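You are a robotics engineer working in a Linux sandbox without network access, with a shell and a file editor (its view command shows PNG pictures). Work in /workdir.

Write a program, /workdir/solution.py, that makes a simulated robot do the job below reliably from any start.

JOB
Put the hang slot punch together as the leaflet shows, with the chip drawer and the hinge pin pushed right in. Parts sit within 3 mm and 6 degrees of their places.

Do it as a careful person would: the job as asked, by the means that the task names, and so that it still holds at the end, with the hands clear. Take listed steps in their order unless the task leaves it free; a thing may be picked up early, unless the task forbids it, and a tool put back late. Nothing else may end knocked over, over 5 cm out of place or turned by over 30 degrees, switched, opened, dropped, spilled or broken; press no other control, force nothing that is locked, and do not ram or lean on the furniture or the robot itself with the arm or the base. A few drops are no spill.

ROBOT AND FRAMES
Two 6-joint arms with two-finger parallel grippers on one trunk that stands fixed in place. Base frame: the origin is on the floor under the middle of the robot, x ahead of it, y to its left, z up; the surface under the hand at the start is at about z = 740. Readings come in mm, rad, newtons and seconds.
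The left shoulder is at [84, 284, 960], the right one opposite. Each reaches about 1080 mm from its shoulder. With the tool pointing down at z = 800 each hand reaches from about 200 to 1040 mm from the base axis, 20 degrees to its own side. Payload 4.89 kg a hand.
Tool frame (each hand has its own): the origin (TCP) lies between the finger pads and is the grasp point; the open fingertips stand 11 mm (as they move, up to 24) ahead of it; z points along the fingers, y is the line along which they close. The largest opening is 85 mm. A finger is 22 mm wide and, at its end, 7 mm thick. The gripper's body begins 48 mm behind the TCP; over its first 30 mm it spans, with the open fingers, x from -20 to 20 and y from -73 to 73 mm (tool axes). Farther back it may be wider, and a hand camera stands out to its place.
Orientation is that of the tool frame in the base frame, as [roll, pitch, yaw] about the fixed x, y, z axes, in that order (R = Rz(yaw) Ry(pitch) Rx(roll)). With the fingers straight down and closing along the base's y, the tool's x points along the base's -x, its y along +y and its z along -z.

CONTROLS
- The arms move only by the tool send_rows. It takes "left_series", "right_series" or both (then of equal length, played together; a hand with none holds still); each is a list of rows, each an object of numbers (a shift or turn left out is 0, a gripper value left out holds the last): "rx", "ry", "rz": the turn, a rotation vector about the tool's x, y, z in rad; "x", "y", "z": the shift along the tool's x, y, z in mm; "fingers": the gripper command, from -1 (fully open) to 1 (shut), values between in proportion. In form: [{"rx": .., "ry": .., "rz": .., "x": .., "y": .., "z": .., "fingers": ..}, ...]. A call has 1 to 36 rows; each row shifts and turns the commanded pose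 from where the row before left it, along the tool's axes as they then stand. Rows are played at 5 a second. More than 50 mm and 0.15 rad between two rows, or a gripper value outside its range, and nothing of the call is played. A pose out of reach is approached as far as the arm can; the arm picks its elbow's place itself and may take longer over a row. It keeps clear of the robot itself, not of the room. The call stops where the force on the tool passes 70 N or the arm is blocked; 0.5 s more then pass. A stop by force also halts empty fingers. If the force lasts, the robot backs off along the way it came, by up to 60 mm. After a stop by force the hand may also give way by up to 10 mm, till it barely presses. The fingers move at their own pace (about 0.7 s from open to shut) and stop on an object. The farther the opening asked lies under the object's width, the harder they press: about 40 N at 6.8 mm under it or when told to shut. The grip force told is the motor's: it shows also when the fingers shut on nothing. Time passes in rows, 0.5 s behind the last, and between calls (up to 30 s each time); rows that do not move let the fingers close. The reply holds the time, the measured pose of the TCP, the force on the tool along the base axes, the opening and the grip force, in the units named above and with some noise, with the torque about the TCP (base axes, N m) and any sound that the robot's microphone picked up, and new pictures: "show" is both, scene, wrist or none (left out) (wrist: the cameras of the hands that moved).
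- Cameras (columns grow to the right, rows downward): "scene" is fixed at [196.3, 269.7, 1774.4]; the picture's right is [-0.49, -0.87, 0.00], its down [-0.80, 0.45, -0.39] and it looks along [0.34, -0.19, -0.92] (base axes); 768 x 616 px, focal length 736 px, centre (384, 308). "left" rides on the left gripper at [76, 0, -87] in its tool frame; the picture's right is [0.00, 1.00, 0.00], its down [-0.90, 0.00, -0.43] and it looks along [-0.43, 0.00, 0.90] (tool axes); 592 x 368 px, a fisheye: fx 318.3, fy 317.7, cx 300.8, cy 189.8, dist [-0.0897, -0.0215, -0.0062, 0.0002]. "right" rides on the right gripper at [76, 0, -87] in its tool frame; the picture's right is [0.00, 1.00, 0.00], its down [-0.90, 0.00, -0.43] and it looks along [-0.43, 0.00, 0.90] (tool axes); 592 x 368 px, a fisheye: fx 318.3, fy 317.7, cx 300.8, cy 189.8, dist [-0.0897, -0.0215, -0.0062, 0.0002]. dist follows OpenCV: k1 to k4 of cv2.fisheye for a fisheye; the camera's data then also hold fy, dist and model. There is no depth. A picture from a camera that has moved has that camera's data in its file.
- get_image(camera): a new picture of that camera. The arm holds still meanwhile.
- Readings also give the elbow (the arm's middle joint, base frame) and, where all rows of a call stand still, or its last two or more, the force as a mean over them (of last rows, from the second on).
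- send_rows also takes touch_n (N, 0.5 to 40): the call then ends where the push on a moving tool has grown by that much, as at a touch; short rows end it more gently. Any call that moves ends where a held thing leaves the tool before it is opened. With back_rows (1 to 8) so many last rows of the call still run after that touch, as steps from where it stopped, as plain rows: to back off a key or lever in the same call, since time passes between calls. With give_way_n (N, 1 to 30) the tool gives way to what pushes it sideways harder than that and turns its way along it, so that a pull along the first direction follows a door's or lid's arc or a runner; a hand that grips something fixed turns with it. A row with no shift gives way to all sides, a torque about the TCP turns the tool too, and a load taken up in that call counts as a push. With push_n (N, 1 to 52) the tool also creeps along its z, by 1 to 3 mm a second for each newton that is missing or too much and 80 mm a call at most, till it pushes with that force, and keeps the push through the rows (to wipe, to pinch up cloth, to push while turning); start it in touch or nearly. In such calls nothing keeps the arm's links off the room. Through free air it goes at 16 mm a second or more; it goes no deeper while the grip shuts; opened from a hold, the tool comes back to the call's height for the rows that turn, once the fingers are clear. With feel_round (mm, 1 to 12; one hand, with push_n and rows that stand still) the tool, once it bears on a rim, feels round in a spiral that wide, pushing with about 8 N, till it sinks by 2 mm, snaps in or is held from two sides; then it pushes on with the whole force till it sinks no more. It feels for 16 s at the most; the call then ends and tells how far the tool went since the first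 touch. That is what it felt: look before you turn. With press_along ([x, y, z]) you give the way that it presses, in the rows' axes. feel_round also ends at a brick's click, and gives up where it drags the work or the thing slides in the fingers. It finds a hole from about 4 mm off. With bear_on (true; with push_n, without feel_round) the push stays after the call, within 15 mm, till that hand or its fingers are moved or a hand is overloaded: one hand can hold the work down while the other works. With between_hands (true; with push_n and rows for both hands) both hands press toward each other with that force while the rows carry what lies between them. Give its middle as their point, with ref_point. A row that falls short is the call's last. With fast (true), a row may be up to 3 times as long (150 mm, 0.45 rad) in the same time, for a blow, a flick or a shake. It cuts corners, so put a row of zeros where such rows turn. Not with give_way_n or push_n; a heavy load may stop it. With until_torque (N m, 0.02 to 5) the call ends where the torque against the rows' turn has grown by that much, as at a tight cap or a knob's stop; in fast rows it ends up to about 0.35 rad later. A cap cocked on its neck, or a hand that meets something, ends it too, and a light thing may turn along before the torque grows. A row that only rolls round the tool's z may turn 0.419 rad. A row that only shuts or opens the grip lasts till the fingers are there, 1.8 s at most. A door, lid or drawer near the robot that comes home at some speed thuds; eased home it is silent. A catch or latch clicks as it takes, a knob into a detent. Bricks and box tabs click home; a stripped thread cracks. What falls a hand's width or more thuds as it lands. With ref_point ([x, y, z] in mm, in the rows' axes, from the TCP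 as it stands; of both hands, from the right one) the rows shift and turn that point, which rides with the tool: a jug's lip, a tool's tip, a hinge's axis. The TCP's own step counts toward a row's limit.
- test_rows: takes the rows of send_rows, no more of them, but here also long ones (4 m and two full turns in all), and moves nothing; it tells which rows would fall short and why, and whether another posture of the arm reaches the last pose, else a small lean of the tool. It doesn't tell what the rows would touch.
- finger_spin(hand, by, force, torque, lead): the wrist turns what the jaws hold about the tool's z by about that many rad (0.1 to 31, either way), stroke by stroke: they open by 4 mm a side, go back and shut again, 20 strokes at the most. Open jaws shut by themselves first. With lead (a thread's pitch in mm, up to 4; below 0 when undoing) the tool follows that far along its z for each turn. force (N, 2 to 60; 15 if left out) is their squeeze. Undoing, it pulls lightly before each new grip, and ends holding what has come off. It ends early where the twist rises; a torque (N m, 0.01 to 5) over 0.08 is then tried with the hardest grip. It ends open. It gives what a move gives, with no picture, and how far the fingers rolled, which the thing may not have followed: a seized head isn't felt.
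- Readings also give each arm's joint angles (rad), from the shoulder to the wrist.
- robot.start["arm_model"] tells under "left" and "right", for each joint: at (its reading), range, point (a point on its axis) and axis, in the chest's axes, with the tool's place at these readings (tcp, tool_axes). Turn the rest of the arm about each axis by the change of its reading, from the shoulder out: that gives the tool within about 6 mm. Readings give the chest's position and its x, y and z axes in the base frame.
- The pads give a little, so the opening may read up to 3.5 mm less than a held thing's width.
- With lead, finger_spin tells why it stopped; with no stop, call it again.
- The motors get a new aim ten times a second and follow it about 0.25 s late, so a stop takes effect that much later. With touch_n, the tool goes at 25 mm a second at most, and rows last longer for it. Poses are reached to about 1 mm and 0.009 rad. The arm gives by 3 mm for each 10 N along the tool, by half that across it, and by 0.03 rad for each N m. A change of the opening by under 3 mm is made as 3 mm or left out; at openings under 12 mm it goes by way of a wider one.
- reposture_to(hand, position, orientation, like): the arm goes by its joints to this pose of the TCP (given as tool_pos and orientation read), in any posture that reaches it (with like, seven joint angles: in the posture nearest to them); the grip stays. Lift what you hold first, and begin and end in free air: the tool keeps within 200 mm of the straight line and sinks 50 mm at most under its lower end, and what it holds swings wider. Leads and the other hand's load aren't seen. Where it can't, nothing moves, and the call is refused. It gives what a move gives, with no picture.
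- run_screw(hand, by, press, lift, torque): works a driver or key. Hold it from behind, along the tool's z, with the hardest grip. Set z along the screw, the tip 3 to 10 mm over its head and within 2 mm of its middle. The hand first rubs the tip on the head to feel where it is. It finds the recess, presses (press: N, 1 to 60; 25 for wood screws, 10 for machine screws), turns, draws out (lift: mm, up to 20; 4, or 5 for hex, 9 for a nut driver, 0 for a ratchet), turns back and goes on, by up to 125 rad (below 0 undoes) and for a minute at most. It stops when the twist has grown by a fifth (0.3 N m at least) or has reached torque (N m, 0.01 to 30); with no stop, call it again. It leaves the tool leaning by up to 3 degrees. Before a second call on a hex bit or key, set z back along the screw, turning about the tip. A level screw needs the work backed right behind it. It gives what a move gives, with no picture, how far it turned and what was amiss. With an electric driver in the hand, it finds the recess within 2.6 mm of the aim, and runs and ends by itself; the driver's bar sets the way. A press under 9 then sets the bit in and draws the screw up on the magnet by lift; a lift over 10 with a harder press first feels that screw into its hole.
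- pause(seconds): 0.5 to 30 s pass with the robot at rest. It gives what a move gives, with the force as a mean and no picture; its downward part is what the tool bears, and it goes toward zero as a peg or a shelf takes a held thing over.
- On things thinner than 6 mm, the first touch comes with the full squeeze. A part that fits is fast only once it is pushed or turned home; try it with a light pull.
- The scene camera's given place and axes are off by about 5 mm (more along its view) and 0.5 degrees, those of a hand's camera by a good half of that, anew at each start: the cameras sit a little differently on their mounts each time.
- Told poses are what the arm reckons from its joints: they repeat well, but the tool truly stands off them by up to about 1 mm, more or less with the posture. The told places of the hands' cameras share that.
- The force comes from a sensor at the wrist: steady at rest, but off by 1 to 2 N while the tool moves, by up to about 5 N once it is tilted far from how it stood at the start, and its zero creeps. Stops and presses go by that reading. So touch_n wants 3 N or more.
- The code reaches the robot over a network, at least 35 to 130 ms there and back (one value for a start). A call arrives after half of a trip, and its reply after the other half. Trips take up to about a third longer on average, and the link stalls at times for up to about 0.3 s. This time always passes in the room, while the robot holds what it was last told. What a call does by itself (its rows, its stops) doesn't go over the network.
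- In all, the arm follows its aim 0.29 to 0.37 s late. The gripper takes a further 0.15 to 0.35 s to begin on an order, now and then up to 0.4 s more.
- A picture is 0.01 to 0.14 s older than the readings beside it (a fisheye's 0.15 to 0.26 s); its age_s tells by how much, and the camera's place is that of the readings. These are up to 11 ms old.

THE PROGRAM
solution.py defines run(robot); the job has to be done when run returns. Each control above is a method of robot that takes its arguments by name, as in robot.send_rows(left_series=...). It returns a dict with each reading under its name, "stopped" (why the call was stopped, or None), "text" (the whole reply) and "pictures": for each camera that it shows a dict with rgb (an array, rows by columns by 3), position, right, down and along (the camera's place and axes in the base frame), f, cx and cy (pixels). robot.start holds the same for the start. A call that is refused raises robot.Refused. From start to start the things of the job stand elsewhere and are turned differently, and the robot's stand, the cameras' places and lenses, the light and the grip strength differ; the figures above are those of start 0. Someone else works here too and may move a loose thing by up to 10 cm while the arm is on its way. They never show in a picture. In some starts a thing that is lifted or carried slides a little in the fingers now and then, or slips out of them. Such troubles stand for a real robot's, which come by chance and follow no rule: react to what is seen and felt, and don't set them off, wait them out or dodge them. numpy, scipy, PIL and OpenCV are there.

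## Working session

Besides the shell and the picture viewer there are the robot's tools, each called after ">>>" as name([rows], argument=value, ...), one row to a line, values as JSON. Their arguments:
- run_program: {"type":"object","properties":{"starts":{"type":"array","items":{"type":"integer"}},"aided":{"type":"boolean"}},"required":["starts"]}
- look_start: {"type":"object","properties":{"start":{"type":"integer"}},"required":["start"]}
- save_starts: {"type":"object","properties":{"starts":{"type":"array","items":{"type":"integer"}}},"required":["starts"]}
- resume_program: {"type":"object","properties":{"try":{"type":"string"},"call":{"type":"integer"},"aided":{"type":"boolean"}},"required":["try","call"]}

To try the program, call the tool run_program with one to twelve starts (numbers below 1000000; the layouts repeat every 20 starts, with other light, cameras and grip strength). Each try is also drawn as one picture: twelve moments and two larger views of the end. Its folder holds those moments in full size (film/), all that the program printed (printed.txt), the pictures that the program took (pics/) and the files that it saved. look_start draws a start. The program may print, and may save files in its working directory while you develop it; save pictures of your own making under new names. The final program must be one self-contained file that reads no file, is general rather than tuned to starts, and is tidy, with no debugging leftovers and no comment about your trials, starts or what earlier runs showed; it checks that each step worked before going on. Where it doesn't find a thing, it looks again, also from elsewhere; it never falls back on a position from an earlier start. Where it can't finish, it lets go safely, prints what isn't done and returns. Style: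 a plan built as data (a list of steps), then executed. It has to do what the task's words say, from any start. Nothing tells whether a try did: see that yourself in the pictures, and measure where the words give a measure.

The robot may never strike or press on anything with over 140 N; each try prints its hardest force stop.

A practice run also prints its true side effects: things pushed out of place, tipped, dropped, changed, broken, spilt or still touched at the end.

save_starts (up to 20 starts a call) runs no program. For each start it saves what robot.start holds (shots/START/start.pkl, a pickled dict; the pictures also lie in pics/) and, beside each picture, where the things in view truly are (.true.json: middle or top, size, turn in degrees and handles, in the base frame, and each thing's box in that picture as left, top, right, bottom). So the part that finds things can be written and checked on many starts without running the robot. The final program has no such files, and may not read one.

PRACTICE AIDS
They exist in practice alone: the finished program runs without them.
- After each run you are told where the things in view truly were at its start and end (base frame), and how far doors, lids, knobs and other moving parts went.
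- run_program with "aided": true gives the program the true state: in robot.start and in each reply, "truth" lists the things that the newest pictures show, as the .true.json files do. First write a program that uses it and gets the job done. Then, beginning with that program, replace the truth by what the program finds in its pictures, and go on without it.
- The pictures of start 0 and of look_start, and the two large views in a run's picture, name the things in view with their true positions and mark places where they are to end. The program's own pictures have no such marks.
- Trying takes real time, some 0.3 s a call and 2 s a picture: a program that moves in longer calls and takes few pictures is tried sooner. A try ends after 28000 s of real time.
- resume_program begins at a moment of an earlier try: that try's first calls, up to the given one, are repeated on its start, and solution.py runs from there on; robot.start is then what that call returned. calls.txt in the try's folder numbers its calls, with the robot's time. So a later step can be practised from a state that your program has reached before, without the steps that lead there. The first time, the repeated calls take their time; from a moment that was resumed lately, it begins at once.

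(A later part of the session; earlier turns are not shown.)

```bash
cd /workdir; ls -la . src dev tmp | head -120; wc -l src/*
```

```text
.:
total 120
drwxr-xr-x 10 agent agent  4096 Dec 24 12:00 .
drwxr-xr-x 22 root  root   4096 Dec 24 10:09 ..
drwxr-xr-x  2 agent agent  4096 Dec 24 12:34 dev
drwxr-xr-x  2 agent agent  4096 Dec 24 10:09 pics
drwxr-xr-x 16 agent agent  4096 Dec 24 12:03 runs
drwxr-xr-x 22 agent agent  4096 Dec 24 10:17 shots
-rw-r--r--  1 agent agent 73810 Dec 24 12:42 solution.py
drwxr-xr-x  2 agent agent  4096 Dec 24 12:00 src
drwxr-xr-x  2 agent agent  4096 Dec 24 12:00 src_old1
drwxr-xr-x  3 agent agent  4096 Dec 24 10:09 start0
drwxr-xr-x  2 agent agent  4096 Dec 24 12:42 tmp

dev:
total 184
drwxr-xr-x  2 agent agent  4096 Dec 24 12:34 .
drwxr-xr-x 10 agent agent  4096 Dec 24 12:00 ..
-rw-r--r--  1 agent agent  1993 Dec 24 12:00 aided.py
-rw-r--r--  1 agent agent  2915 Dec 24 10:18 base0.py
-rw-r--r--  1 agent agent  1832 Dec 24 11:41 bench.py
-rw-r--r--  1 agent agent   595 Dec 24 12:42 build.py
-rw-r--r--  1 agent agent  4102 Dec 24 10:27 bundle.py
-rw-r--r--  1 agent agent   849 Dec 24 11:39 calls.py
-rw-r--r--  1 agent agent  1051 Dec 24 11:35 collect.py
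-rw-r--r--  1 agent agent   519 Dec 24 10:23 crop.py
-rw-r--r--  1 agent agent  1472 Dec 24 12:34 data.py
-rw-r--r--  1 agent agent  5346 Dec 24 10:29 fit0.py
-rw-r--r--  1 agent agent  2319 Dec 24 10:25 geom.py
-rw-r--r--  1 agent agent   570 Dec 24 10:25 gridcal.py
-rw-r--r--  1 agent agent  2924 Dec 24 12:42 hook.py
-rw-r--r--  1 agent agent   570 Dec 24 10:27 m1.py
-rw-r--r--  1 agent agent   666 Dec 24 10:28 m2.py
-rw-r--r--  1 agent agent  1266 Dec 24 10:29 m3.py
-rw-r--r--  1 agent agent   440 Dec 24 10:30 m4.py
-rw-r--r--  1 agent agent   547 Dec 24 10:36 m5.py
-rw-r--r--  1 agent agent  1413 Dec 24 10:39 m6.py
-rw-r--r--  1 agent agent   866 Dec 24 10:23 mont.py
-rw-r--r--  1 agent agent  1385 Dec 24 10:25 orth.py
-rw-r--r--  1 agent agent  6642 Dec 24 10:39 shapes0.py
-rw-r--r--  1 agent agent  3026 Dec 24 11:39 show.py
-rw-r--r--  1 agent agent 70898 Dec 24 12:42 sol.py

src:
total 92
drwxr-xr-x  2 agent agent  4096 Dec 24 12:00 .
drwxr-xr-x 10 agent agent  4096 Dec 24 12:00 ..
-rw-r--r--  1 agent agent  2274 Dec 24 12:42 p1_geometry.py
-rw-r--r--  1 agent agent 11351 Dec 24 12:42 p2_shapes.py
-rw-r--r--  1 agent agent 15604 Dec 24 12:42 p3_vision.py
-rw-r--r--  1 agent agent  7411 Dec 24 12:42 p4_arm.py
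-rw-r--r--  1 agent agent  4730 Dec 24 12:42 p5_parts.py
-rw-r--r--  1 agent agent  5557 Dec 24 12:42 p6_bench.py
-rw-r--r--  1 agent agent 10253 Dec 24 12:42 p7_search.py
-rw-r--r--  1 agent agent 11871 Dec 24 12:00 p8_skills.py
-rw-r--r--  1 agent agent  1847 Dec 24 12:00 p9_plan.py

tmp:
total 21816
drwxr-xr-x  2 agent agent    4096 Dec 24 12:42 .
drwxr-xr-x 10 agent agent    4096 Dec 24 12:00 ..
-rw-r--r--  1 agent agent 2059993 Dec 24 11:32 a.png
-rw-r--r--  1 agent agent 1006858 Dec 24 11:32 b.png
-rw-r--r--  1 agent agent    6513 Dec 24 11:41 cases.pkl
-rw-r--r--  1 agent agent 1761880 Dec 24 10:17 leaf0.png
-rw-r--r--  1 agent agent 1219830 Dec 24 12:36 m.png
-rw-r--r--  1 agent agent    1069 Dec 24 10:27 m1.pkl
-rw-r--r--  1 agent agent    2993 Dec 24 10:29 m2.pkl
-rw-r--r--  1 agent agent 2112156 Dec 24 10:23 m2.png
-rw-r--r--  1 agent agent    2590 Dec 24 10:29 m3.pkl
-rw-r--r--  1 agent agent     369 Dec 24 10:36 m5.pkl
-rw-r--r--  1 agent agent     442 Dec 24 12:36 mounts_9_0.pkl
-rw-r--r--  1 agent agent     442 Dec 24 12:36 mounts_9_1.pkl
-rw-r--r--  1 agent agent 2864962 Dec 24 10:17 scenes0.png
-rw-r--r--  1 agent agent 2763929 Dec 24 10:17 scenes1.png
-rw-r--r--  1 agent agent 2948121 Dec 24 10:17 scenes2.png
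-rw-r--r--  1 agent agent 2844730 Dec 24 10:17 scenes3.png
-rw-r--r--  1 agent agent 2604143 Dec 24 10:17 scenes4.png
-rw-r--r--  1 agent agent     546 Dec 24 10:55 t1.py
-rw-r--r--  1 agent agent    1861 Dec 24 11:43 t10.py
-rw-r--r--  1 agent agent    1651 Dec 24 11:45 t11.py
-rw-r--r--  1 agent agent    1584 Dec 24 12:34 t12.py
-rw-r--r--  1 agent agent    1885 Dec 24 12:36 t13.py
-rw-r--r--  1 agent agent     490 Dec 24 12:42 t14.py
-rw-r--r--  1 agent agent     667 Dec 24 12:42 t15.py
-rw-r--r--  1 agent agent     934 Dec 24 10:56 t2.py
-rw-r--r--  1 agent agent     927 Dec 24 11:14 t3.py
-rw-r--r--  1 agent agent     795 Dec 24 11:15 t4.py
-rw-r--r--  1 agent agent     463 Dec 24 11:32 t5.py
-rw-r--r--  1 agent agent     897 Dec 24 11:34 t6.py
-rw-r--r--  1 agent agent     766 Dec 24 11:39 t7.py
-rw-r--r--  1 agent agent     972 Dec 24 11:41 t8.py
-rw-r--r--  1 agent agent    1102 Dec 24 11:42 t9.py
-rw-r--r--  1 agent agent   34078 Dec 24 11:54 top.txt
   85 src/p1_geometry.py
  259 src/p2_shapes.py
  303 src/p3_vision.py
  165 src/p4_arm.py
  109 src/p5_parts.py
  110 src/p6_bench.py
  188 src/p7_search.py
  241 src/p8_skills.py
   46 src/p9_plan.py
 1506 total
```

```bash
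cd /workdir; cat src/p1_geometry.py src/p2_shapes.py
```

```text
"""Assembles the hang slot punch in the leaflet's order.

Every part has an edge model. Colour says roughly where a part lies, and fitting its edges in the
hand cameras' pictures says exactly where. A held part is measured against the body just before it
goes in, goes in under a force guard, and is looked at again once the fingers have let go.
Lengths are in mm, angles in degrees unless a name says otherwise, poses are 4x4 matrices.
"""
import itertools
import math
from dataclasses import dataclass, replace
from functools import cached_property, lru_cache

import cv2
import numpy as np
from scipy.spatial import ConvexHull
from scipy.spatial.transform import Rotation

# ---------------------------------------------------------------------------------- geometry

X, Y, Z = np.eye(3)
norm = np.linalg.norm


def pose(R=None, p=(0, 0, 0)):
    T = np.eye(4)
    if R is not None:
        T[:3, :3] = R
    T[:3, 3] = p
    return T


def shift(p):
    return pose(None, p)


def turn(axis, degrees):
    return pose(cv2.Rodrigues(np.asarray(axis, float) * math.radians(degrees))[0])


def inv(T):
    return pose(T[:3, :3].T, -T[:3, :3].T @ T[:3, 3])


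def apply(T, points):
    return np.asarray(points, float) @ T[:3, :3].T + T[:3, 3]


def from_twist(v):
    return pose(cv2.Rodrigues(np.array(v[3:], float))[0], v[:3])


def to_twist(T):
    return np.r_[T[:3, 3], Rotation.from_matrix(T[:3, :3]).as_rotvec()]


def apart(A, B, arm):
    """How far two poses are apart, a turn counting as the way it moves a point at `arm`."""
    return norm(to_twist(inv(A) @ B) * (1, 1, 1, arm, arm, arm))


def angle(a, b):
    return math.degrees(math.atan2(norm(np.cross(a, b)), np.dot(a, b)))


def swing(a, b):
    """The least turn that takes direction a to direction b."""
    axis = np.cross(a, b)
    if norm(axis) < 1e-9:
        axis = np.cross(a, (0.36, 0.48, 0.8))
    return turn(axis / norm(axis), angle(a, b))


def heading(T):
    return math.degrees(math.atan2(T[1, 0], T[0, 0]))


def placed(R, point, at):
    """The pose with the turn of R that brings its own `point` to `at`."""
    return pose(R[:3, :3], np.asarray(at, float) - R[:3, :3] @ np.asarray(point, float))


class Trouble(Exception):
    """A step did not work out; it may be tried again."""


# ------------------------------------------------------------------------------------ shapes

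class Shape:
    """Sample points on a thing's edges, and the convex solids that it is made of."""

    def __init__(self, gap=2.0):
        self.gap, self.samples, self.solids = gap, [], []

    def line(self, a, b, r0=0.0, r1=None):
        """A straight edge; with radii, the two outlines of a round rod along it."""
        a, b = np.array(a, float), np.array(b, float)
        n = max(1, round(norm(b - a) / self.gap))
        for s in (np.arange(n) + 0.5) / n:
            r = r0 if r1 is None else r0 + s * (r1 - r0)
            self.samples += [np.r_[a + s * (b - a), (b - a) / norm(b - a), k] for k in {r, -r}]

    def path(self, points, closed=True):
        for a, b in zip(points, list(points[1:]) + ([points[0]] if closed else [])):
            self.line(a, b)

    def arc(self, centre, u, v, r, start=0, end=360, n=14):
        for a in np.radians(start + (end - start) * (np.arange(n) + 0.5) / n):
            c, s = math.cos(a), math.sin(a)
            self.samples.append(np.r_[centre + r * (c * u + s * v), c * v - s * u, 0])

    def solid(self, points):
        self.solids.append(np.array(points, float))

    def block(self, xs, ys, zs):
        self.solid(list(itertools.product(xs, ys, zs)))

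    def drum(self, a, b, u, v, r):
        self.solid([c + r * (math.cos(t) * u + math.sin(t) * v) for c in (a, b) for t in np.arange(10) * math.pi / 5])

    def prism(self, outline, ys):
        """The edges of an (x, z) outline drawn out along y."""
        for y in ys:
            self.path([(x, y, z) for x, z in outline])
        for x, z in outline:
            self.line((x, ys[0], z), (x, ys[1], z))

    def box(self, xs, ys, zs):
        self.prism([(xs[0], zs[0]), (xs[1], zs[0]), (xs[1], zs[1]), (xs[0], zs[1])], ys)
        self.block(xs, ys, zs)

    def done(self):
        samples = np.array(self.samples).reshape(-1, 7)
        self.points, self.tangents, self.radii = samples[:, :3], samples[:, 3:6], samples[:, 6]
        self.planes = [np.unique(np.round(ConvexHull(s).equations, 5), axis=0) for s in self.solids]
        self.corners = np.vstack(self.solids)
        self.centre = (self.corners.min(0) + self.corners.max(0)) / 2
        self.radius = norm(self.corners - self.centre, axis=1).max()
        return self

    def outline(self, T, eye):
        """The edge samples that face the eye when the shape is at pose T: points and tangents in the world."""
        eye = apply(inv(T), eye)
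        side = np.cross(self.tangents, self.points - eye)
        across = norm(side, axis=1) + 1e-9
        points = self.points + side * (self.radii / across)[:, None]
        keep = ~self.hides(points, eye) & (across > 0.24 * norm(self.points - eye, axis=1))
        return apply(T, points[keep]), self.tangents[keep] @ T[:3, :3].T

    def hides(self, points, eye, shrink=0.25):
        """Which points have a solid between them and the eye."""
        hidden = np.zeros(len(points), bool)
        for planes in self.planes:
            if (planes @ np.r_[eye, 1]).max() < 0:
                continue
            rate = (eye - points) @ planes[:, :3].T
            cross = -(points @ planes[:, :3].T + planes[:, 3] + shrink) / np.where(abs(rate) < 1e-9, 1e-9, rate)
            enter, leave = np.where(rate < 0, cross, 0).max(1), np.where(rate >= 0, cross, 1).min(1)
            hidden |= np.maximum(enter, 0) < np.minimum(leave, 1)
        return hidden

    def distances(self, points):
        """At least how far each point is from the solids; below 0 inside."""
        return np.min([(points @ planes[:, :3].T + planes[:, 3]).max(1) for planes in self.planes], 0)


POST_X, POST_Y, POST_TOP = 3.0, 17.0, 57.0
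BODY_SIDE = 38.0


def body_shape():
    """Origin under the middle of the base; the tower is at +x, the drawer's tunnel at -y."""
    s, top, side = Shape(), 19.6, BODY_SIDE
    s.line((-59, -28.7, top), (-59, 28.7, top))
    s.line((33.2, -side, top), (33.2, side, top))
    s.path([(-26, -15.7, top), (-9.1, -15.7, top), (-9.1, 15.7, top), (-26, 15.7, top)])
    s.path([(-39.3, -side, 15.4), (-0.9, -side, 15.4), (-0.9, -side, 1.5)], closed=False)
    s.line((-39.3, -side, 1.5), (-39.3, -side, 15.4))
    s.solid([(x, k * y, z) for x, y in ((-59, 28.7), (-56.3, 35.3), (-49.7, side), (59, side))
             for k in (-1, 1) for z in (0, top)])
    for x, z in ((33.2, 52.5), (36.3, 52.5), (53.6, 52.5), (59, 52.5)):
        s.line((x, -28.8, z), (x, 28.8, z))
    for xs, z in (((33.2, 59), 50), ((33.2, 36.3), 52.5), ((53.6, 59), 52.5)):
        s.block(xs, (-28.8, 28.8), (top, z))
    cheek = [(33.2, top), (33.2, 64.6), (34.7, 68.2), (38.3, 69.7), (53.9, 69.7), (57.5, 68.2), (59, 64.6), (59, top)]
    for k in (-1, 1):
        s.line((-49.7, k * side, top), (33.2, k * side, top))
        s.arc((-49.7, k * 28.7, top), -X, k * Y, 9.3, 0, 90, 6)
        for y, foot in ((k * 28.8, 52.5), (k * side, top)):
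            s.path([(x, y, max(z, foot)) for x, z in cheek], closed=False)
            s.arc((45, y, 60), X, Z, 3.35)
        s.solid([(x, k * y, z) for x, z in cheek for y in (28.8, side)])
        foot = np.array([POST_X, k * POST_Y, 0])
        s.line(foot + top * Z, foot + 50 * Z, 2.5)
        s.drum(foot + top * Z, foot + POST_TOP * Z, X, Y, 2.4)
    return s.done()


def plate_shape(front, height, step=None):
    """Die plate or guide block. Origin on the underside between the two post holes."""
    s, ys = Shape(), (-28.55, 28.55)
    if step:
        s.prism([(front, step), (-14, step), (-14, 0), (14, 0), (14, height), (front, height)], ys)
        s.block((front, 14), ys, (step, height))
        s.block((-14, 14), ys, (0, height))
    else:
        s.box((front, 14), ys, (0, height))
    for z, out in ((height, 0.02), (step or 0, -0.02)):
        s.line((-26, -10.8, z + out), (-26, 10.8, z + out))
        s.arc((-20.3, 0, z + out), X, Y, 5.2, -70, 70, 6)
        for k in (-1, 1):
            s.arc((-23, k * 10.8, z + out), X, k * Y, 3.0, 0, 180, 6)
            s.line((-20, k * 6, z + out), (-20, k * 10.8, z + out))
            s.arc((0, k * POST_Y, height if out > 0 else 0), X, Y, 2.55)
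    return s.done()


def head_shape():
    """Origin on the plate's underside between the two post holes; the punch hangs at -x."""
    s, top, tip = Shape(), 7.8, -23.4
    s.box((-28.2, 20.3), (-28.6, 28.6), (0, top))
    for z in (top, top + 3.5):
        s.arc((-0.8, 0, z), X, Y, 6.8, n=20)
    s.drum((-0.8, 0, top), (-0.8, 0, top + 3.5), X, Y, 6.8)
    for k in (-1, 1):
        for z in (0, top):
            s.arc((0, k * POST_Y, z), X, Y, 2.7)
        s.line((-22.9, k * 10.9, 0), (-22.9, k * 10.9, tip), 2.85)
        s.arc((-22.9, k * 10.9, tip), X, k * Y, 2.85, 0, 180, 6)
    s.line((-25.7, -10.9, tip), (-25.7, 10.9, tip))
    s.solid([(-22.9 + 2.85 * math.cos(a), k * (10.9 + 2.85 * math.sin(a)), z)
             for a in np.arange(5) * math.pi / 4 for k in (-1, 1) for z in (0, tip)])
    return s.done()


def drawer_shape():
    """Origin under the middle of the nose; the handle is at -y."""
    s, rim = Shape(), 11.8
    s.box((-18.5, 18.5), (-67.8, 0), (0.6, rim))
    s.path([(-15.6, -64.9, rim), (15.6, -64.9, rim), (15.6, -2.9, rim), (-15.6, -2.9, rim)])
    s.gap = 1.0
    s.box((-10.9, 10.9), (-83.2, -68.1), (1.0, 16.4))
    return s.done()


def spring_shape():
    """Origin under the middle; the axis is z."""
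    s = Shape(gap=1.0)
    s.line(0.8 * Z, 14.8 * Z, 5.8)
    for z in (0.3, 15.3):
        s.arc(z * Z, X, Y, 5.8, n=28)
        s.arc(z * Z, X, Y, 4.0, n=20)
    s.drum(0.2 * Z, 15.4 * Z, X, Y, 5.8)
    return s.done()


def lever_shape():
    """Origin in the middle of the bore; the lever reaches out to -x."""
    s, ys = Shape(), (-27.7, 27.7)
    back = [(7.6, 8.8), (6.3, 11.8), (3.3, 13.1), (-46.7, 14.8), (-99.1, 11.5), (-99.1, 3)]
    for y in ys:
        s.path([(x, y, z) for x, z in back + [(-7.8, 3), (-7.8, -9.6), (7.6, -9.6)]])
        s.arc((0, y, 0), X, Z, 3.25)
    for x, z in ((-99.1, 11.5), (-99.1, 3), (-7.8, -9.6), (7.6, -9.6)):
        s.line((x, ys[0], z), (x, ys[1], z))
    s.line((3.3, ys[0], 8.8), (3.3, ys[1], 8.8), 4.3)
    s.solid([(x, y, z) for x, z in back + [(7.6, 3)] for y in ys])
    s.block((-7.8, 7.6), ys, (-9.6, 4))
    return s.done()


def pin_shape():
    """Origin in the knob's inner face; the tip is at +y."""
    s = Shape(gap=1.5)
    s.line(0 * Y, 68 * Y, 2.3)
    s.line(68 * Y, 76 * Y, 2.3, 1.6)
    s.arc(76 * Y, X, Z, 1.6, n=8)
    s.line(-14 * Y, 0 * Y, 6.65)
    for y in (-14, 0):
        s.arc(y * Y, X, Z, 6.65, n=24)
    s.drum(-14 * Y, 0 * Y, X, Z, 6.65)
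    s.drum(0 * Y, 68 * Y, X, Z, 2.3)
    s.drum(0 * Y, 76 * Y, X, Z, 1.6)
    return s.done()


MAT_HALF, MAT_THICKNESS = np.array([170.0, 400.0]), 6.0


def mat_shape():
    """The mat with its wooden rests. Origin in the middle of its top."""
    s = Shape(gap=3.0)
    for xs, ys, top in (((-2.3, 60), (-199.5, -159.5), 14.7), ((-71, -45), (263, 307), 24.7),
                        ((-109, -65), (150, 190), 7.7), ((7, 45), (150, 190), 5.8)):
        for x in xs:
            s.box((x - 3, x + 3), ys, (0, top))
    for y in (-274, -318.7):
        s.box((-89, -71), (y - 4, y + 4), (0, 12))
    s.gap = 8.0
    s.path([(*(MAT_HALF * k), 0) for k in ((1, 1), (1, -1), (-1, -1), (-1, 1))])
    return s.done()


def room_shape():
    """Keep-out zones in the mat's frame: mat, table, the wall on the left, and the leaflet behind the mat."""
    s = Shape()
    s.block((-MAT_HALF[0], MAT_HALF[0]), (-MAT_HALF[1], MAT_HALF[1]), (-20, 0))
    s.block((-400, 600), (-900, 900), (-200, -MAT_THICKNESS))
    s.block((-900, 900), (612, 900), (-200, 1500))
    s.solid([(x, y, z) for x, z in ((190, -6), (275, 270), (500, 270), (500, -6)) for y in (-330, 330)])
    return s.done()


CAMERA_IN_TOOL = pose(np.array([[0, 1, 0], [-0.9023, 0, -0.4311], [-0.4311, 0, 0.9023]]).T, (76, 0, -87))
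FINGER_HALF_WIDTH = 11.0
FINGER_PROFILE = ((0, 7.0, 11), (18, 8.5, 11), (36, 15, 11), (46, 24, 14), (60, 31, 20))


def fingertip(opening):
    """How far the fingertips stand ahead of the TCP."""
    return math.sqrt(57.2 ** 2 - (opening / 2 - 5.5) ** 2) - 33.0


@lru_cache(None)
def gripper_shape(opening):
    """Fingers, body, camera and wrist in the tool frame; `skin` holds points on their surface."""
    s, tip, skin = Shape(), fingertip(opening), []
    ups, thicks, halves = zip(*FINGER_PROFILE)
    for k in (-1, 1):
        for pair in zip(FINGER_PROFILE, FINGER_PROFILE[1:]):
            s.solid([(x, k * (opening / 2 + y), tip - up) for up, thick, half in pair
                     for x in (-half, half) for y in (0, thick)])
        for up in (0, 4, 8, 13, 18, 24, 30, 36, 46, 60):
            thick, half = np.interp(up, ups, thicks), np.interp(up, ups, halves)
            skin += [(x, k * (opening / 2 + y), tip - up) for x in np.linspace(-half, half, 6)
                     for y in (0, thick / 2, thick)]
    span = 45 + opening / 3
    for xs, ys, zs in (((-20, 20), (-span, span), (-78, -48)), ((-38, 38), (-42, 42), (-150, -78)),
                       ((62, 104), (-22, 22), (-118, -76)), ((-58, 58), (-58, 58), (-290, -150))):
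        s.block(xs, ys, zs)
        skin += itertools.product(*(np.linspace(*ends, 4) for ends in (xs, ys, zs)))
    s.skin = np.array(skin)
    return s.done()
```

```bash
cd /workdir; cat src/p3_vision.py
```

```text
# ------------------------------------------------------------------------------------ vision

class Frame:
    """A pose under an optional parent. A fit may adjust it within `slack` (3 mm, 3 rad values)."""

    def __init__(self, T, slack=None, parent=None, shape=None):
        self.T, self.prior, self.slack, self.parent, self.shape = T, T, slack, parent, shape

    @property
    def world(self):
        return self.parent.world @ self.T if self.parent else self.T

    @property
    def centre(self):
        return apply(self.world, self.shape.centre)

    def chain(self):
        return [self] + (self.parent.chain() if self.parent else [])

    def distances(self, points):
        return self.shape.distances(apply(inv(self.world), points))


ARM_SLACK = (0.5, 0.5, 0.5, 0.0015, 0.0015, 0.0015)


class View:
    """One picture with its camera. `mount` corrects the told camera pose, `shake` the arm's."""

    def __init__(self, picture, mount, grippers=()):
        axes = np.array([picture['right'], picture['down'], picture['along']], float).T
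        self.told = pose(Rotation.from_matrix(axes).as_matrix(), picture['position'])
        self.mount, self.shake, self.grippers = mount, Frame(np.eye(4), ARM_SLACK), list(grippers)
        self.focal = np.array([picture['f'], picture.get('fy', picture['f'])])
        self.middle, self.bend = np.array([picture['cx'], picture['cy']]), picture.get('dist')
        self.rgb = np.ascontiguousarray(picture['rgb'], np.uint8)
        self.size = np.array(self.rgb.shape[1::-1])
        self.soft = cv2.GaussianBlur(np.sqrt(self.rgb.astype(np.float32) * 255), (0, 0), 0.6)
        centre = self.soft[60:-60, 120:-120]
        self.grain = max(1.2, float(np.median(norm(centre[:, 2:] - centre[:, :-2], axis=2))) / 2)

    @property
    def world(self):
        return self.told @ self.mount.T @ self.shake.T

    def project(self, points):
        C = apply(inv(self.world), points)
        if self.bend is None:
            return C[..., :2] / np.maximum(C[..., 2:], 1e-3) * self.focal + self.middle
        r = np.hypot(C[..., 0], C[..., 1]) + 1e-9
        theta = np.minimum(np.arctan2(r, C[..., 2]), 1.3)
        bent = theta * np.polyval([*self.bend[::-1], 1], theta * theta)
        return C[..., :2] * (bent / r)[..., None] * self.focal + self.middle

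    def inside(self, pixels):
        ok = (pixels > 4).all(-1) & (pixels < self.size - 5).all(-1)
        return ok if self.bend is None else ok & (norm((pixels - self.middle) / self.focal, axis=-1) < 0.9)

    def sample(self, image, pixels):
        pixels = pixels.astype(np.float32)
        return cv2.remap(image, pixels[..., 0], pixels[..., 1], cv2.INTER_CUBIC, borderMode=cv2.BORDER_REPLICATE)

    @cached_property
    def field(self):
        return edge_field(self.soft, self.grain)

    def match(self, points, ahead):
        """How well the picture's edges run from each point toward the point just ahead of it."""
        pixels = self.project(points)
        dx, dy = np.moveaxis(self.project(ahead) - pixels, -1, 0)
        cos, sin = np.moveaxis(self.sample(self.field, pixels), -1, 0)
        return self.inside(pixels) * (cos * (dy * dy - dx * dx) - 2 * sin * dx * dy) / (dx * dx + dy * dy + 1e-12)

    def visible(self, shape, T, blockers=()):
        """The edge samples of a shape at pose T that this camera sees: points and tangents in the world."""
        eye = self.world[:3, 3]
        points, tangents = shape.outline(T, eye)
        rays, keep = (points - eye) / norm(points - eye, axis=1)[:, None], self.inside(self.project(points))
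        for other in blockers:
            back = inv(other.world)
            if norm(np.cross(other.centre - eye, rays), axis=1).min(initial=np.inf) < other.shape.radius:
                keep[keep] = ~other.shape.hides(apply(back, points[keep]), apply(back, eye),
                                                -1.0 if other in self.grippers else 0.25)
        return points[keep], tangents[keep]

    def covered(self, things):
        """A mask of the pixels that show the grippers or these things."""
        mask, eye = np.zeros(self.rgb.shape[:2], np.uint8), self.world
        for thing in (*things, *self.grippers):
            for solid in thing.shape.solids:
                corners = apply(thing.world, solid)
                if (apply(inv(eye), corners)[:, 2] > 20).all():
                    cv2.fillConvexPoly(mask, cv2.convexHull(np.int32(np.round(self.project(corners)))), 1)
        return cv2.dilate(mask, np.ones((5, 5), np.uint8))

    def shows(self, point):
        pixel = self.project(point)
        return self.inside(pixel) and not self.covered(())[int(pixel[1]), int(pixel[0])]

    def explained(self, things):
        """A mask of the pixels that show the grippers or these things' edges."""
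        lines = np.zeros(self.rgb.shape[:2], np.uint8)
        for thing in things:
            points, tangents = self.visible(thing.shape, thing.world, [t for t in things if t is not thing])
            ends = np.stack([points + k * thing.shape.gap * tangents for k in (-0.6, 0.6)], 1)
            cv2.polylines(lines, np.int32(np.round(self.project(ends))), False, 1, 4)
        return lines | self.covered(())

    def edges(self, points, tangents, reach):
        """Looks across each sample for an edge: its normal, distance (px) and weight."""
        pixels = self.project(points)
        along = self.project(points + 0.1 * tangents) - pixels
        along /= norm(along, axis=1)[:, None]
        normals = along[:, ::-1] * (-1, 1)
        steps = np.arange(-reach - 1.5, reach + 1.6, 0.5)
        across = pixels[:, None] + steps[:, None] * normals[:, None]
        profile = sum(self.sample(self.soft, across + k * along[:, None]) for k in (-1, 0, 1)) / 3
        slope, steps = norm(profile[:, 4:] - profile[:, :-4], axis=2) / 2, steps[3:-3]
        before, here, after = slope[:, :-2], slope[:, 1:-1], slope[:, 2:]
        peak = (here >= before) & (here > after) & (here > 1.5 * self.grain)
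        best = np.arange(len(points)), (peak * np.sqrt(here) * np.exp(-1.4 * (steps / reach) ** 2)).argmax(1)
        a, b, c = before[best], here[best], after[best]
        offset = steps[best[1]] + 0.25 * (a - c) / np.minimum(a - 2 * b + c, -1e-6)
        return normals, offset * peak[best], np.minimum(b / (4 * self.grain + 4), 1) * peak[best]


ROUGH, FINE = (9, 7, 5, 4, 3, 2, 2), (4, 3, 2, 2)     # how far (px) each round of a fit looks for an edge
FEWEST = 25                                             # edge samples; seeing fewer counts against a fit


def free_frames(things, views):
    frames = [f for t in things for f in t.chain()] + [f for v in views for f in (v.mount, v.shake)]
    return [f for f in dict.fromkeys(frames) if f.slack is not None]


def fit(things, views, reaches=ROUGH, blockers=()):
    """Adjusts every frame with slack till the things' edges lie on the pictures' edges.

    Leaves in each thing's `score` the share of its visible edges that were found in place,
    and in `scores` that share view by view."""
    free = {f: 6 * i for i, f in enumerate(free_frames(things, views))}
    firmness = np.concatenate([np.array(f.slack, float) ** -2 for f in free])
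    for reach in reaches:
        H = np.diag(firmness)
        pull = -firmness * np.concatenate([to_twist(inv(f.prior) @ f.T) for f in free])
        for thing in things:
            found, seen = np.zeros((2, len(views)))
            for k, view in enumerate(views):
                others = [t for t in dict.fromkeys((*things, *blockers, *view.grippers)) if t is not thing]
                points, tangents = view.visible(thing.shape, thing.world, others)
                if not len(points):
                    continue
                normals, offsets, weights = view.edges(points, tangents, reach)
                found[k], seen[k] = weights @ np.exp(-offsets ** 2), len(points)
                pixels = view.project(points)
                gain = np.stack([((view.project(points + 0.01 * e) - pixels) * normals).sum(1) / 0.01
                                 for e in (X, Y, Z)], 1)
                links = [(f, f.world, 1) for f in thing.chain()]
                links += [(view.mount, view.told @ view.mount.T, -1), (view.shake, view.world, -1)]
                J = np.zeros((len(points), len(pull)))
                for frame, T, sign in links:
                    if frame in free:
                        g = sign * gain @ T[:3, :3]
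                        J[:, free[frame]:free[frame] + 6] = np.c_[g, np.cross(apply(inv(T), points), g)]
                weights = weights / (1 + (offsets / max(0.6, reach / 3)) ** 2) ** 2
                H += J.T @ (J * weights[:, None])
                pull += J.T @ (weights * offsets)
            thing.score, thing.scores = found.sum() / max(seen.sum(), FEWEST), found / np.maximum(seen, FEWEST)
        step = np.linalg.solve(H, pull)
        for frame, i in free.items():
            frame.T = frame.T @ from_twist(step[i:i + 6])
    return things[0].score


def best_fit(thing, frame, starts, views, reaches, blockers=()):
    """Fits the thing from several start poses of `frame`, and keeps the best."""
    frames, results = free_frames([thing], views), []
    fresh = [f.T for f in frames]
    for start in starts:
        for f, T in zip(frames, fresh):
            f.T = T
        frame.T = frame.prior = start
        results.append((fit([thing], views, reaches, blockers), thing.scores, start, [f.T for f in frames]))
    thing.score, thing.scores, frame.prior, poses = max(results, key=lambda r: r[0])
    for f, T in zip(frames, poses):
        f.T = T
    return thing.score


def refit(thing, frame, spans, views, blockers=(), pivot=(0, 0, 0), keep=3):
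    """Fits a thing that may have moved: first searches `frame` over `spans` (3 mm, 3 rad values) for good starts."""
    frame.T, pivot = frame.prior, shift(pivot)
    before, spans, random = frame.world @ pivot, np.array(spans, float), np.random.default_rng(0)
    samples = []
    for view in views:
        others = [b for b in (*blockers, *view.grippers) if b is not thing]
        points, tangents = view.visible(thing.shape, thing.world, others)
        if len(points):
            every = 1 + len(points) // 110
            samples.append((view, [apply(inv(before), p[::every]) for p in (points, points + 0.1 * tangents)]))
    twists = random.uniform(-1, 1, (1200, 6)) * spans
    for jitter in (0.2, 0.1, 0.05, 0):
        turns, total = Rotation.from_rotvec(twists[:, 3:]).as_matrix().transpose(0, 2, 1), np.zeros(len(twists))
        for view, pair in samples:
            total += view.match(*(apply(before, p @ turns + twists[:, None, :3]) for p in pair)).sum(1)
        elite = twists[np.argsort(-total)[:50]]
        twists = np.repeat(elite, 10, 0) + random.normal(0, jitter, (500, 6)) * spans
    starts, lever = [np.zeros(6)], np.r_[1, 1, 1, [thing.shape.radius] * 3]
    for twist in elite:
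        if len(starts) <= keep and all(norm((twist - other) * lever) > 2.5 for other in starts):
            starts.append(twist)
    starts = [frame.prior @ pivot @ from_twist(twist) @ inv(pivot) for twist in starts]
    return best_fit(thing, frame, starts, views, (5,) + FINE, blockers)


def lattice(centre, half, cell):
    """A level grid of points round `centre`; rows run along y, columns along x."""
    xs, ys = (np.arange(-int(h / cell), int(h / cell) + 1) * cell for h in half)
    return centre + np.stack([*np.meshgrid(xs, ys), np.zeros((len(ys), len(xs)))], -1)


def edge_field(image, grain):
    """An image's edges, as the cosine and sine of twice the direction across them."""
    image = cv2.medianBlur(image, 3)
    gx, gy = (cv2.Sobel(image, cv2.CV_32F, *d) / 8 for d in ((1, 0), (0, 1)))
    field = np.stack([(gx * gx - gy * gy).sum(2), 2 * (gx * gy).sum(2)], -1)
    field /= ((gx * gx + gy * gy).sum(2) + (3 * grain + 2) ** 2)[..., None]
    return cv2.GaussianBlur(field, (0, 0), 1.5)


@dataclass(eq=False)
class Guess:
    score: float
    T: np.ndarray
    stance: object


def propose(shape, stances, views, masks, spot, spread):
    """Poses within `spread` of a spot on the ground, each with how well its outline matches the unmasked views."""
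    cell = float(np.clip(shape.radius / 28, 0.7, 2.0))
    n, centre, windows, guesses = int(spread / cell), spot + 12 * Z, [], []
    grid = lattice(centre, [1.3 * shape.radius + spread + 12] * 2, cell)
    for view, mask in zip(views, masks):
        pixels = view.project(grid)
        field = edge_field(view.sample(view.soft, pixels), view.grain)
        field *= (view.inside(pixels) & (view.sample(mask, pixels) == 0))[..., None]
        windows.append(np.lib.stride_tricks.sliding_window_view(field, (2 * n + 1,) * 2, (0, 1)))
    for stance in stances:
        for yaw in stance.yaws:
            T = placed(turn(Z, yaw) @ stance.pose, shape.centre, centre)
            T[2, 3] += spot[2] - apply(T, shape.corners)[:, 2].min()
            total, count = 0, 0
            for view, window in zip(views, windows):
                eye = view.world[:3, 3]
                points, tangents = shape.outline(T, eye)
                a, b = ((eye + (p - eye) * ((centre[2] - eye[2]) / (p[:, 2:] - eye[2])))[::2, :2]
                        for p in (points, points + tangents))
                twice = 2 * np.arctan2(*(b - a).T[::-1])
                i, j = np.clip(np.round((a - grid[0, 0, :2]) / cell).astype(int) - n, 0, len(window) - 1).T
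                total = total - np.tensordot(np.c_[np.cos(twice), np.sin(twice)].astype(np.float32), window[j, i], 2)
                count += len(a)
            j, i = np.unravel_index(total.argmax(), total.shape)
            guesses.append(Guess(total.max() / count, shift(((i - n) * cell, (j - n) * cell, 0)) @ T, stance))
    return guesses


def best_guesses(guesses, keep):
    """The best guesses that differ clearly from one another."""
    best = []
    for guess in sorted(guesses, key=lambda g: -g.score):
        if len(best) < keep and all(apart(other.T, guess.T, 30) > 13 for other in best):
            best.append(guess)
    return best


def oddness(view, grid, zones, things):
    """How far each grid point's colour is from the even colour of its zone, and which points the view tells of."""
    pixels = view.project(grid)
    seen = view.inside(pixels) & (view.sample(view.covered(things), pixels) == 0)
    seen &= norm((pixels - view.middle) / view.focal, axis=-1) < 0.8
    image = np.log(cv2.medianBlur(view.sample(view.soft, pixels), 3).clip(0) + 8)
    rest = np.zeros_like(image)
    for zone in (seen & zone for zone in zones):
        if zone.sum() > 200:
            shade, even = image - np.median(image[zone], 0), 0
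            for blur, tolerance in ((25, 0.34), (12, 0.17), (8, 0.1)):
                plain = (zone & (norm(shade - even, axis=2) < tolerance)).astype(np.float32)
                even = (cv2.GaussianBlur(shade * plain[..., None], (0, 0), blur)
                        / (cv2.GaussianBlur(plain, (0, 0), blur)[..., None] + 1e-3))
            rest[zone] = (shade - even)[zone]
    grey = rest.mean(2)
    return np.hypot(grey / 0.08, norm(rest - grey[..., None], axis=2) / 0.035), seen


def peaks(image, count, least, spacing):
    """The rows and columns of an image's highest places, at least `spacing` apart."""
    image, found = image.astype(np.float32), []
    while len(found) < count and image.max() > least:
        found.append(np.unravel_index(image.argmax(), image.shape))
        cv2.circle(image, (int(found[-1][1]), int(found[-1][0])), round(spacing), -1e9, -1)
    return found
```

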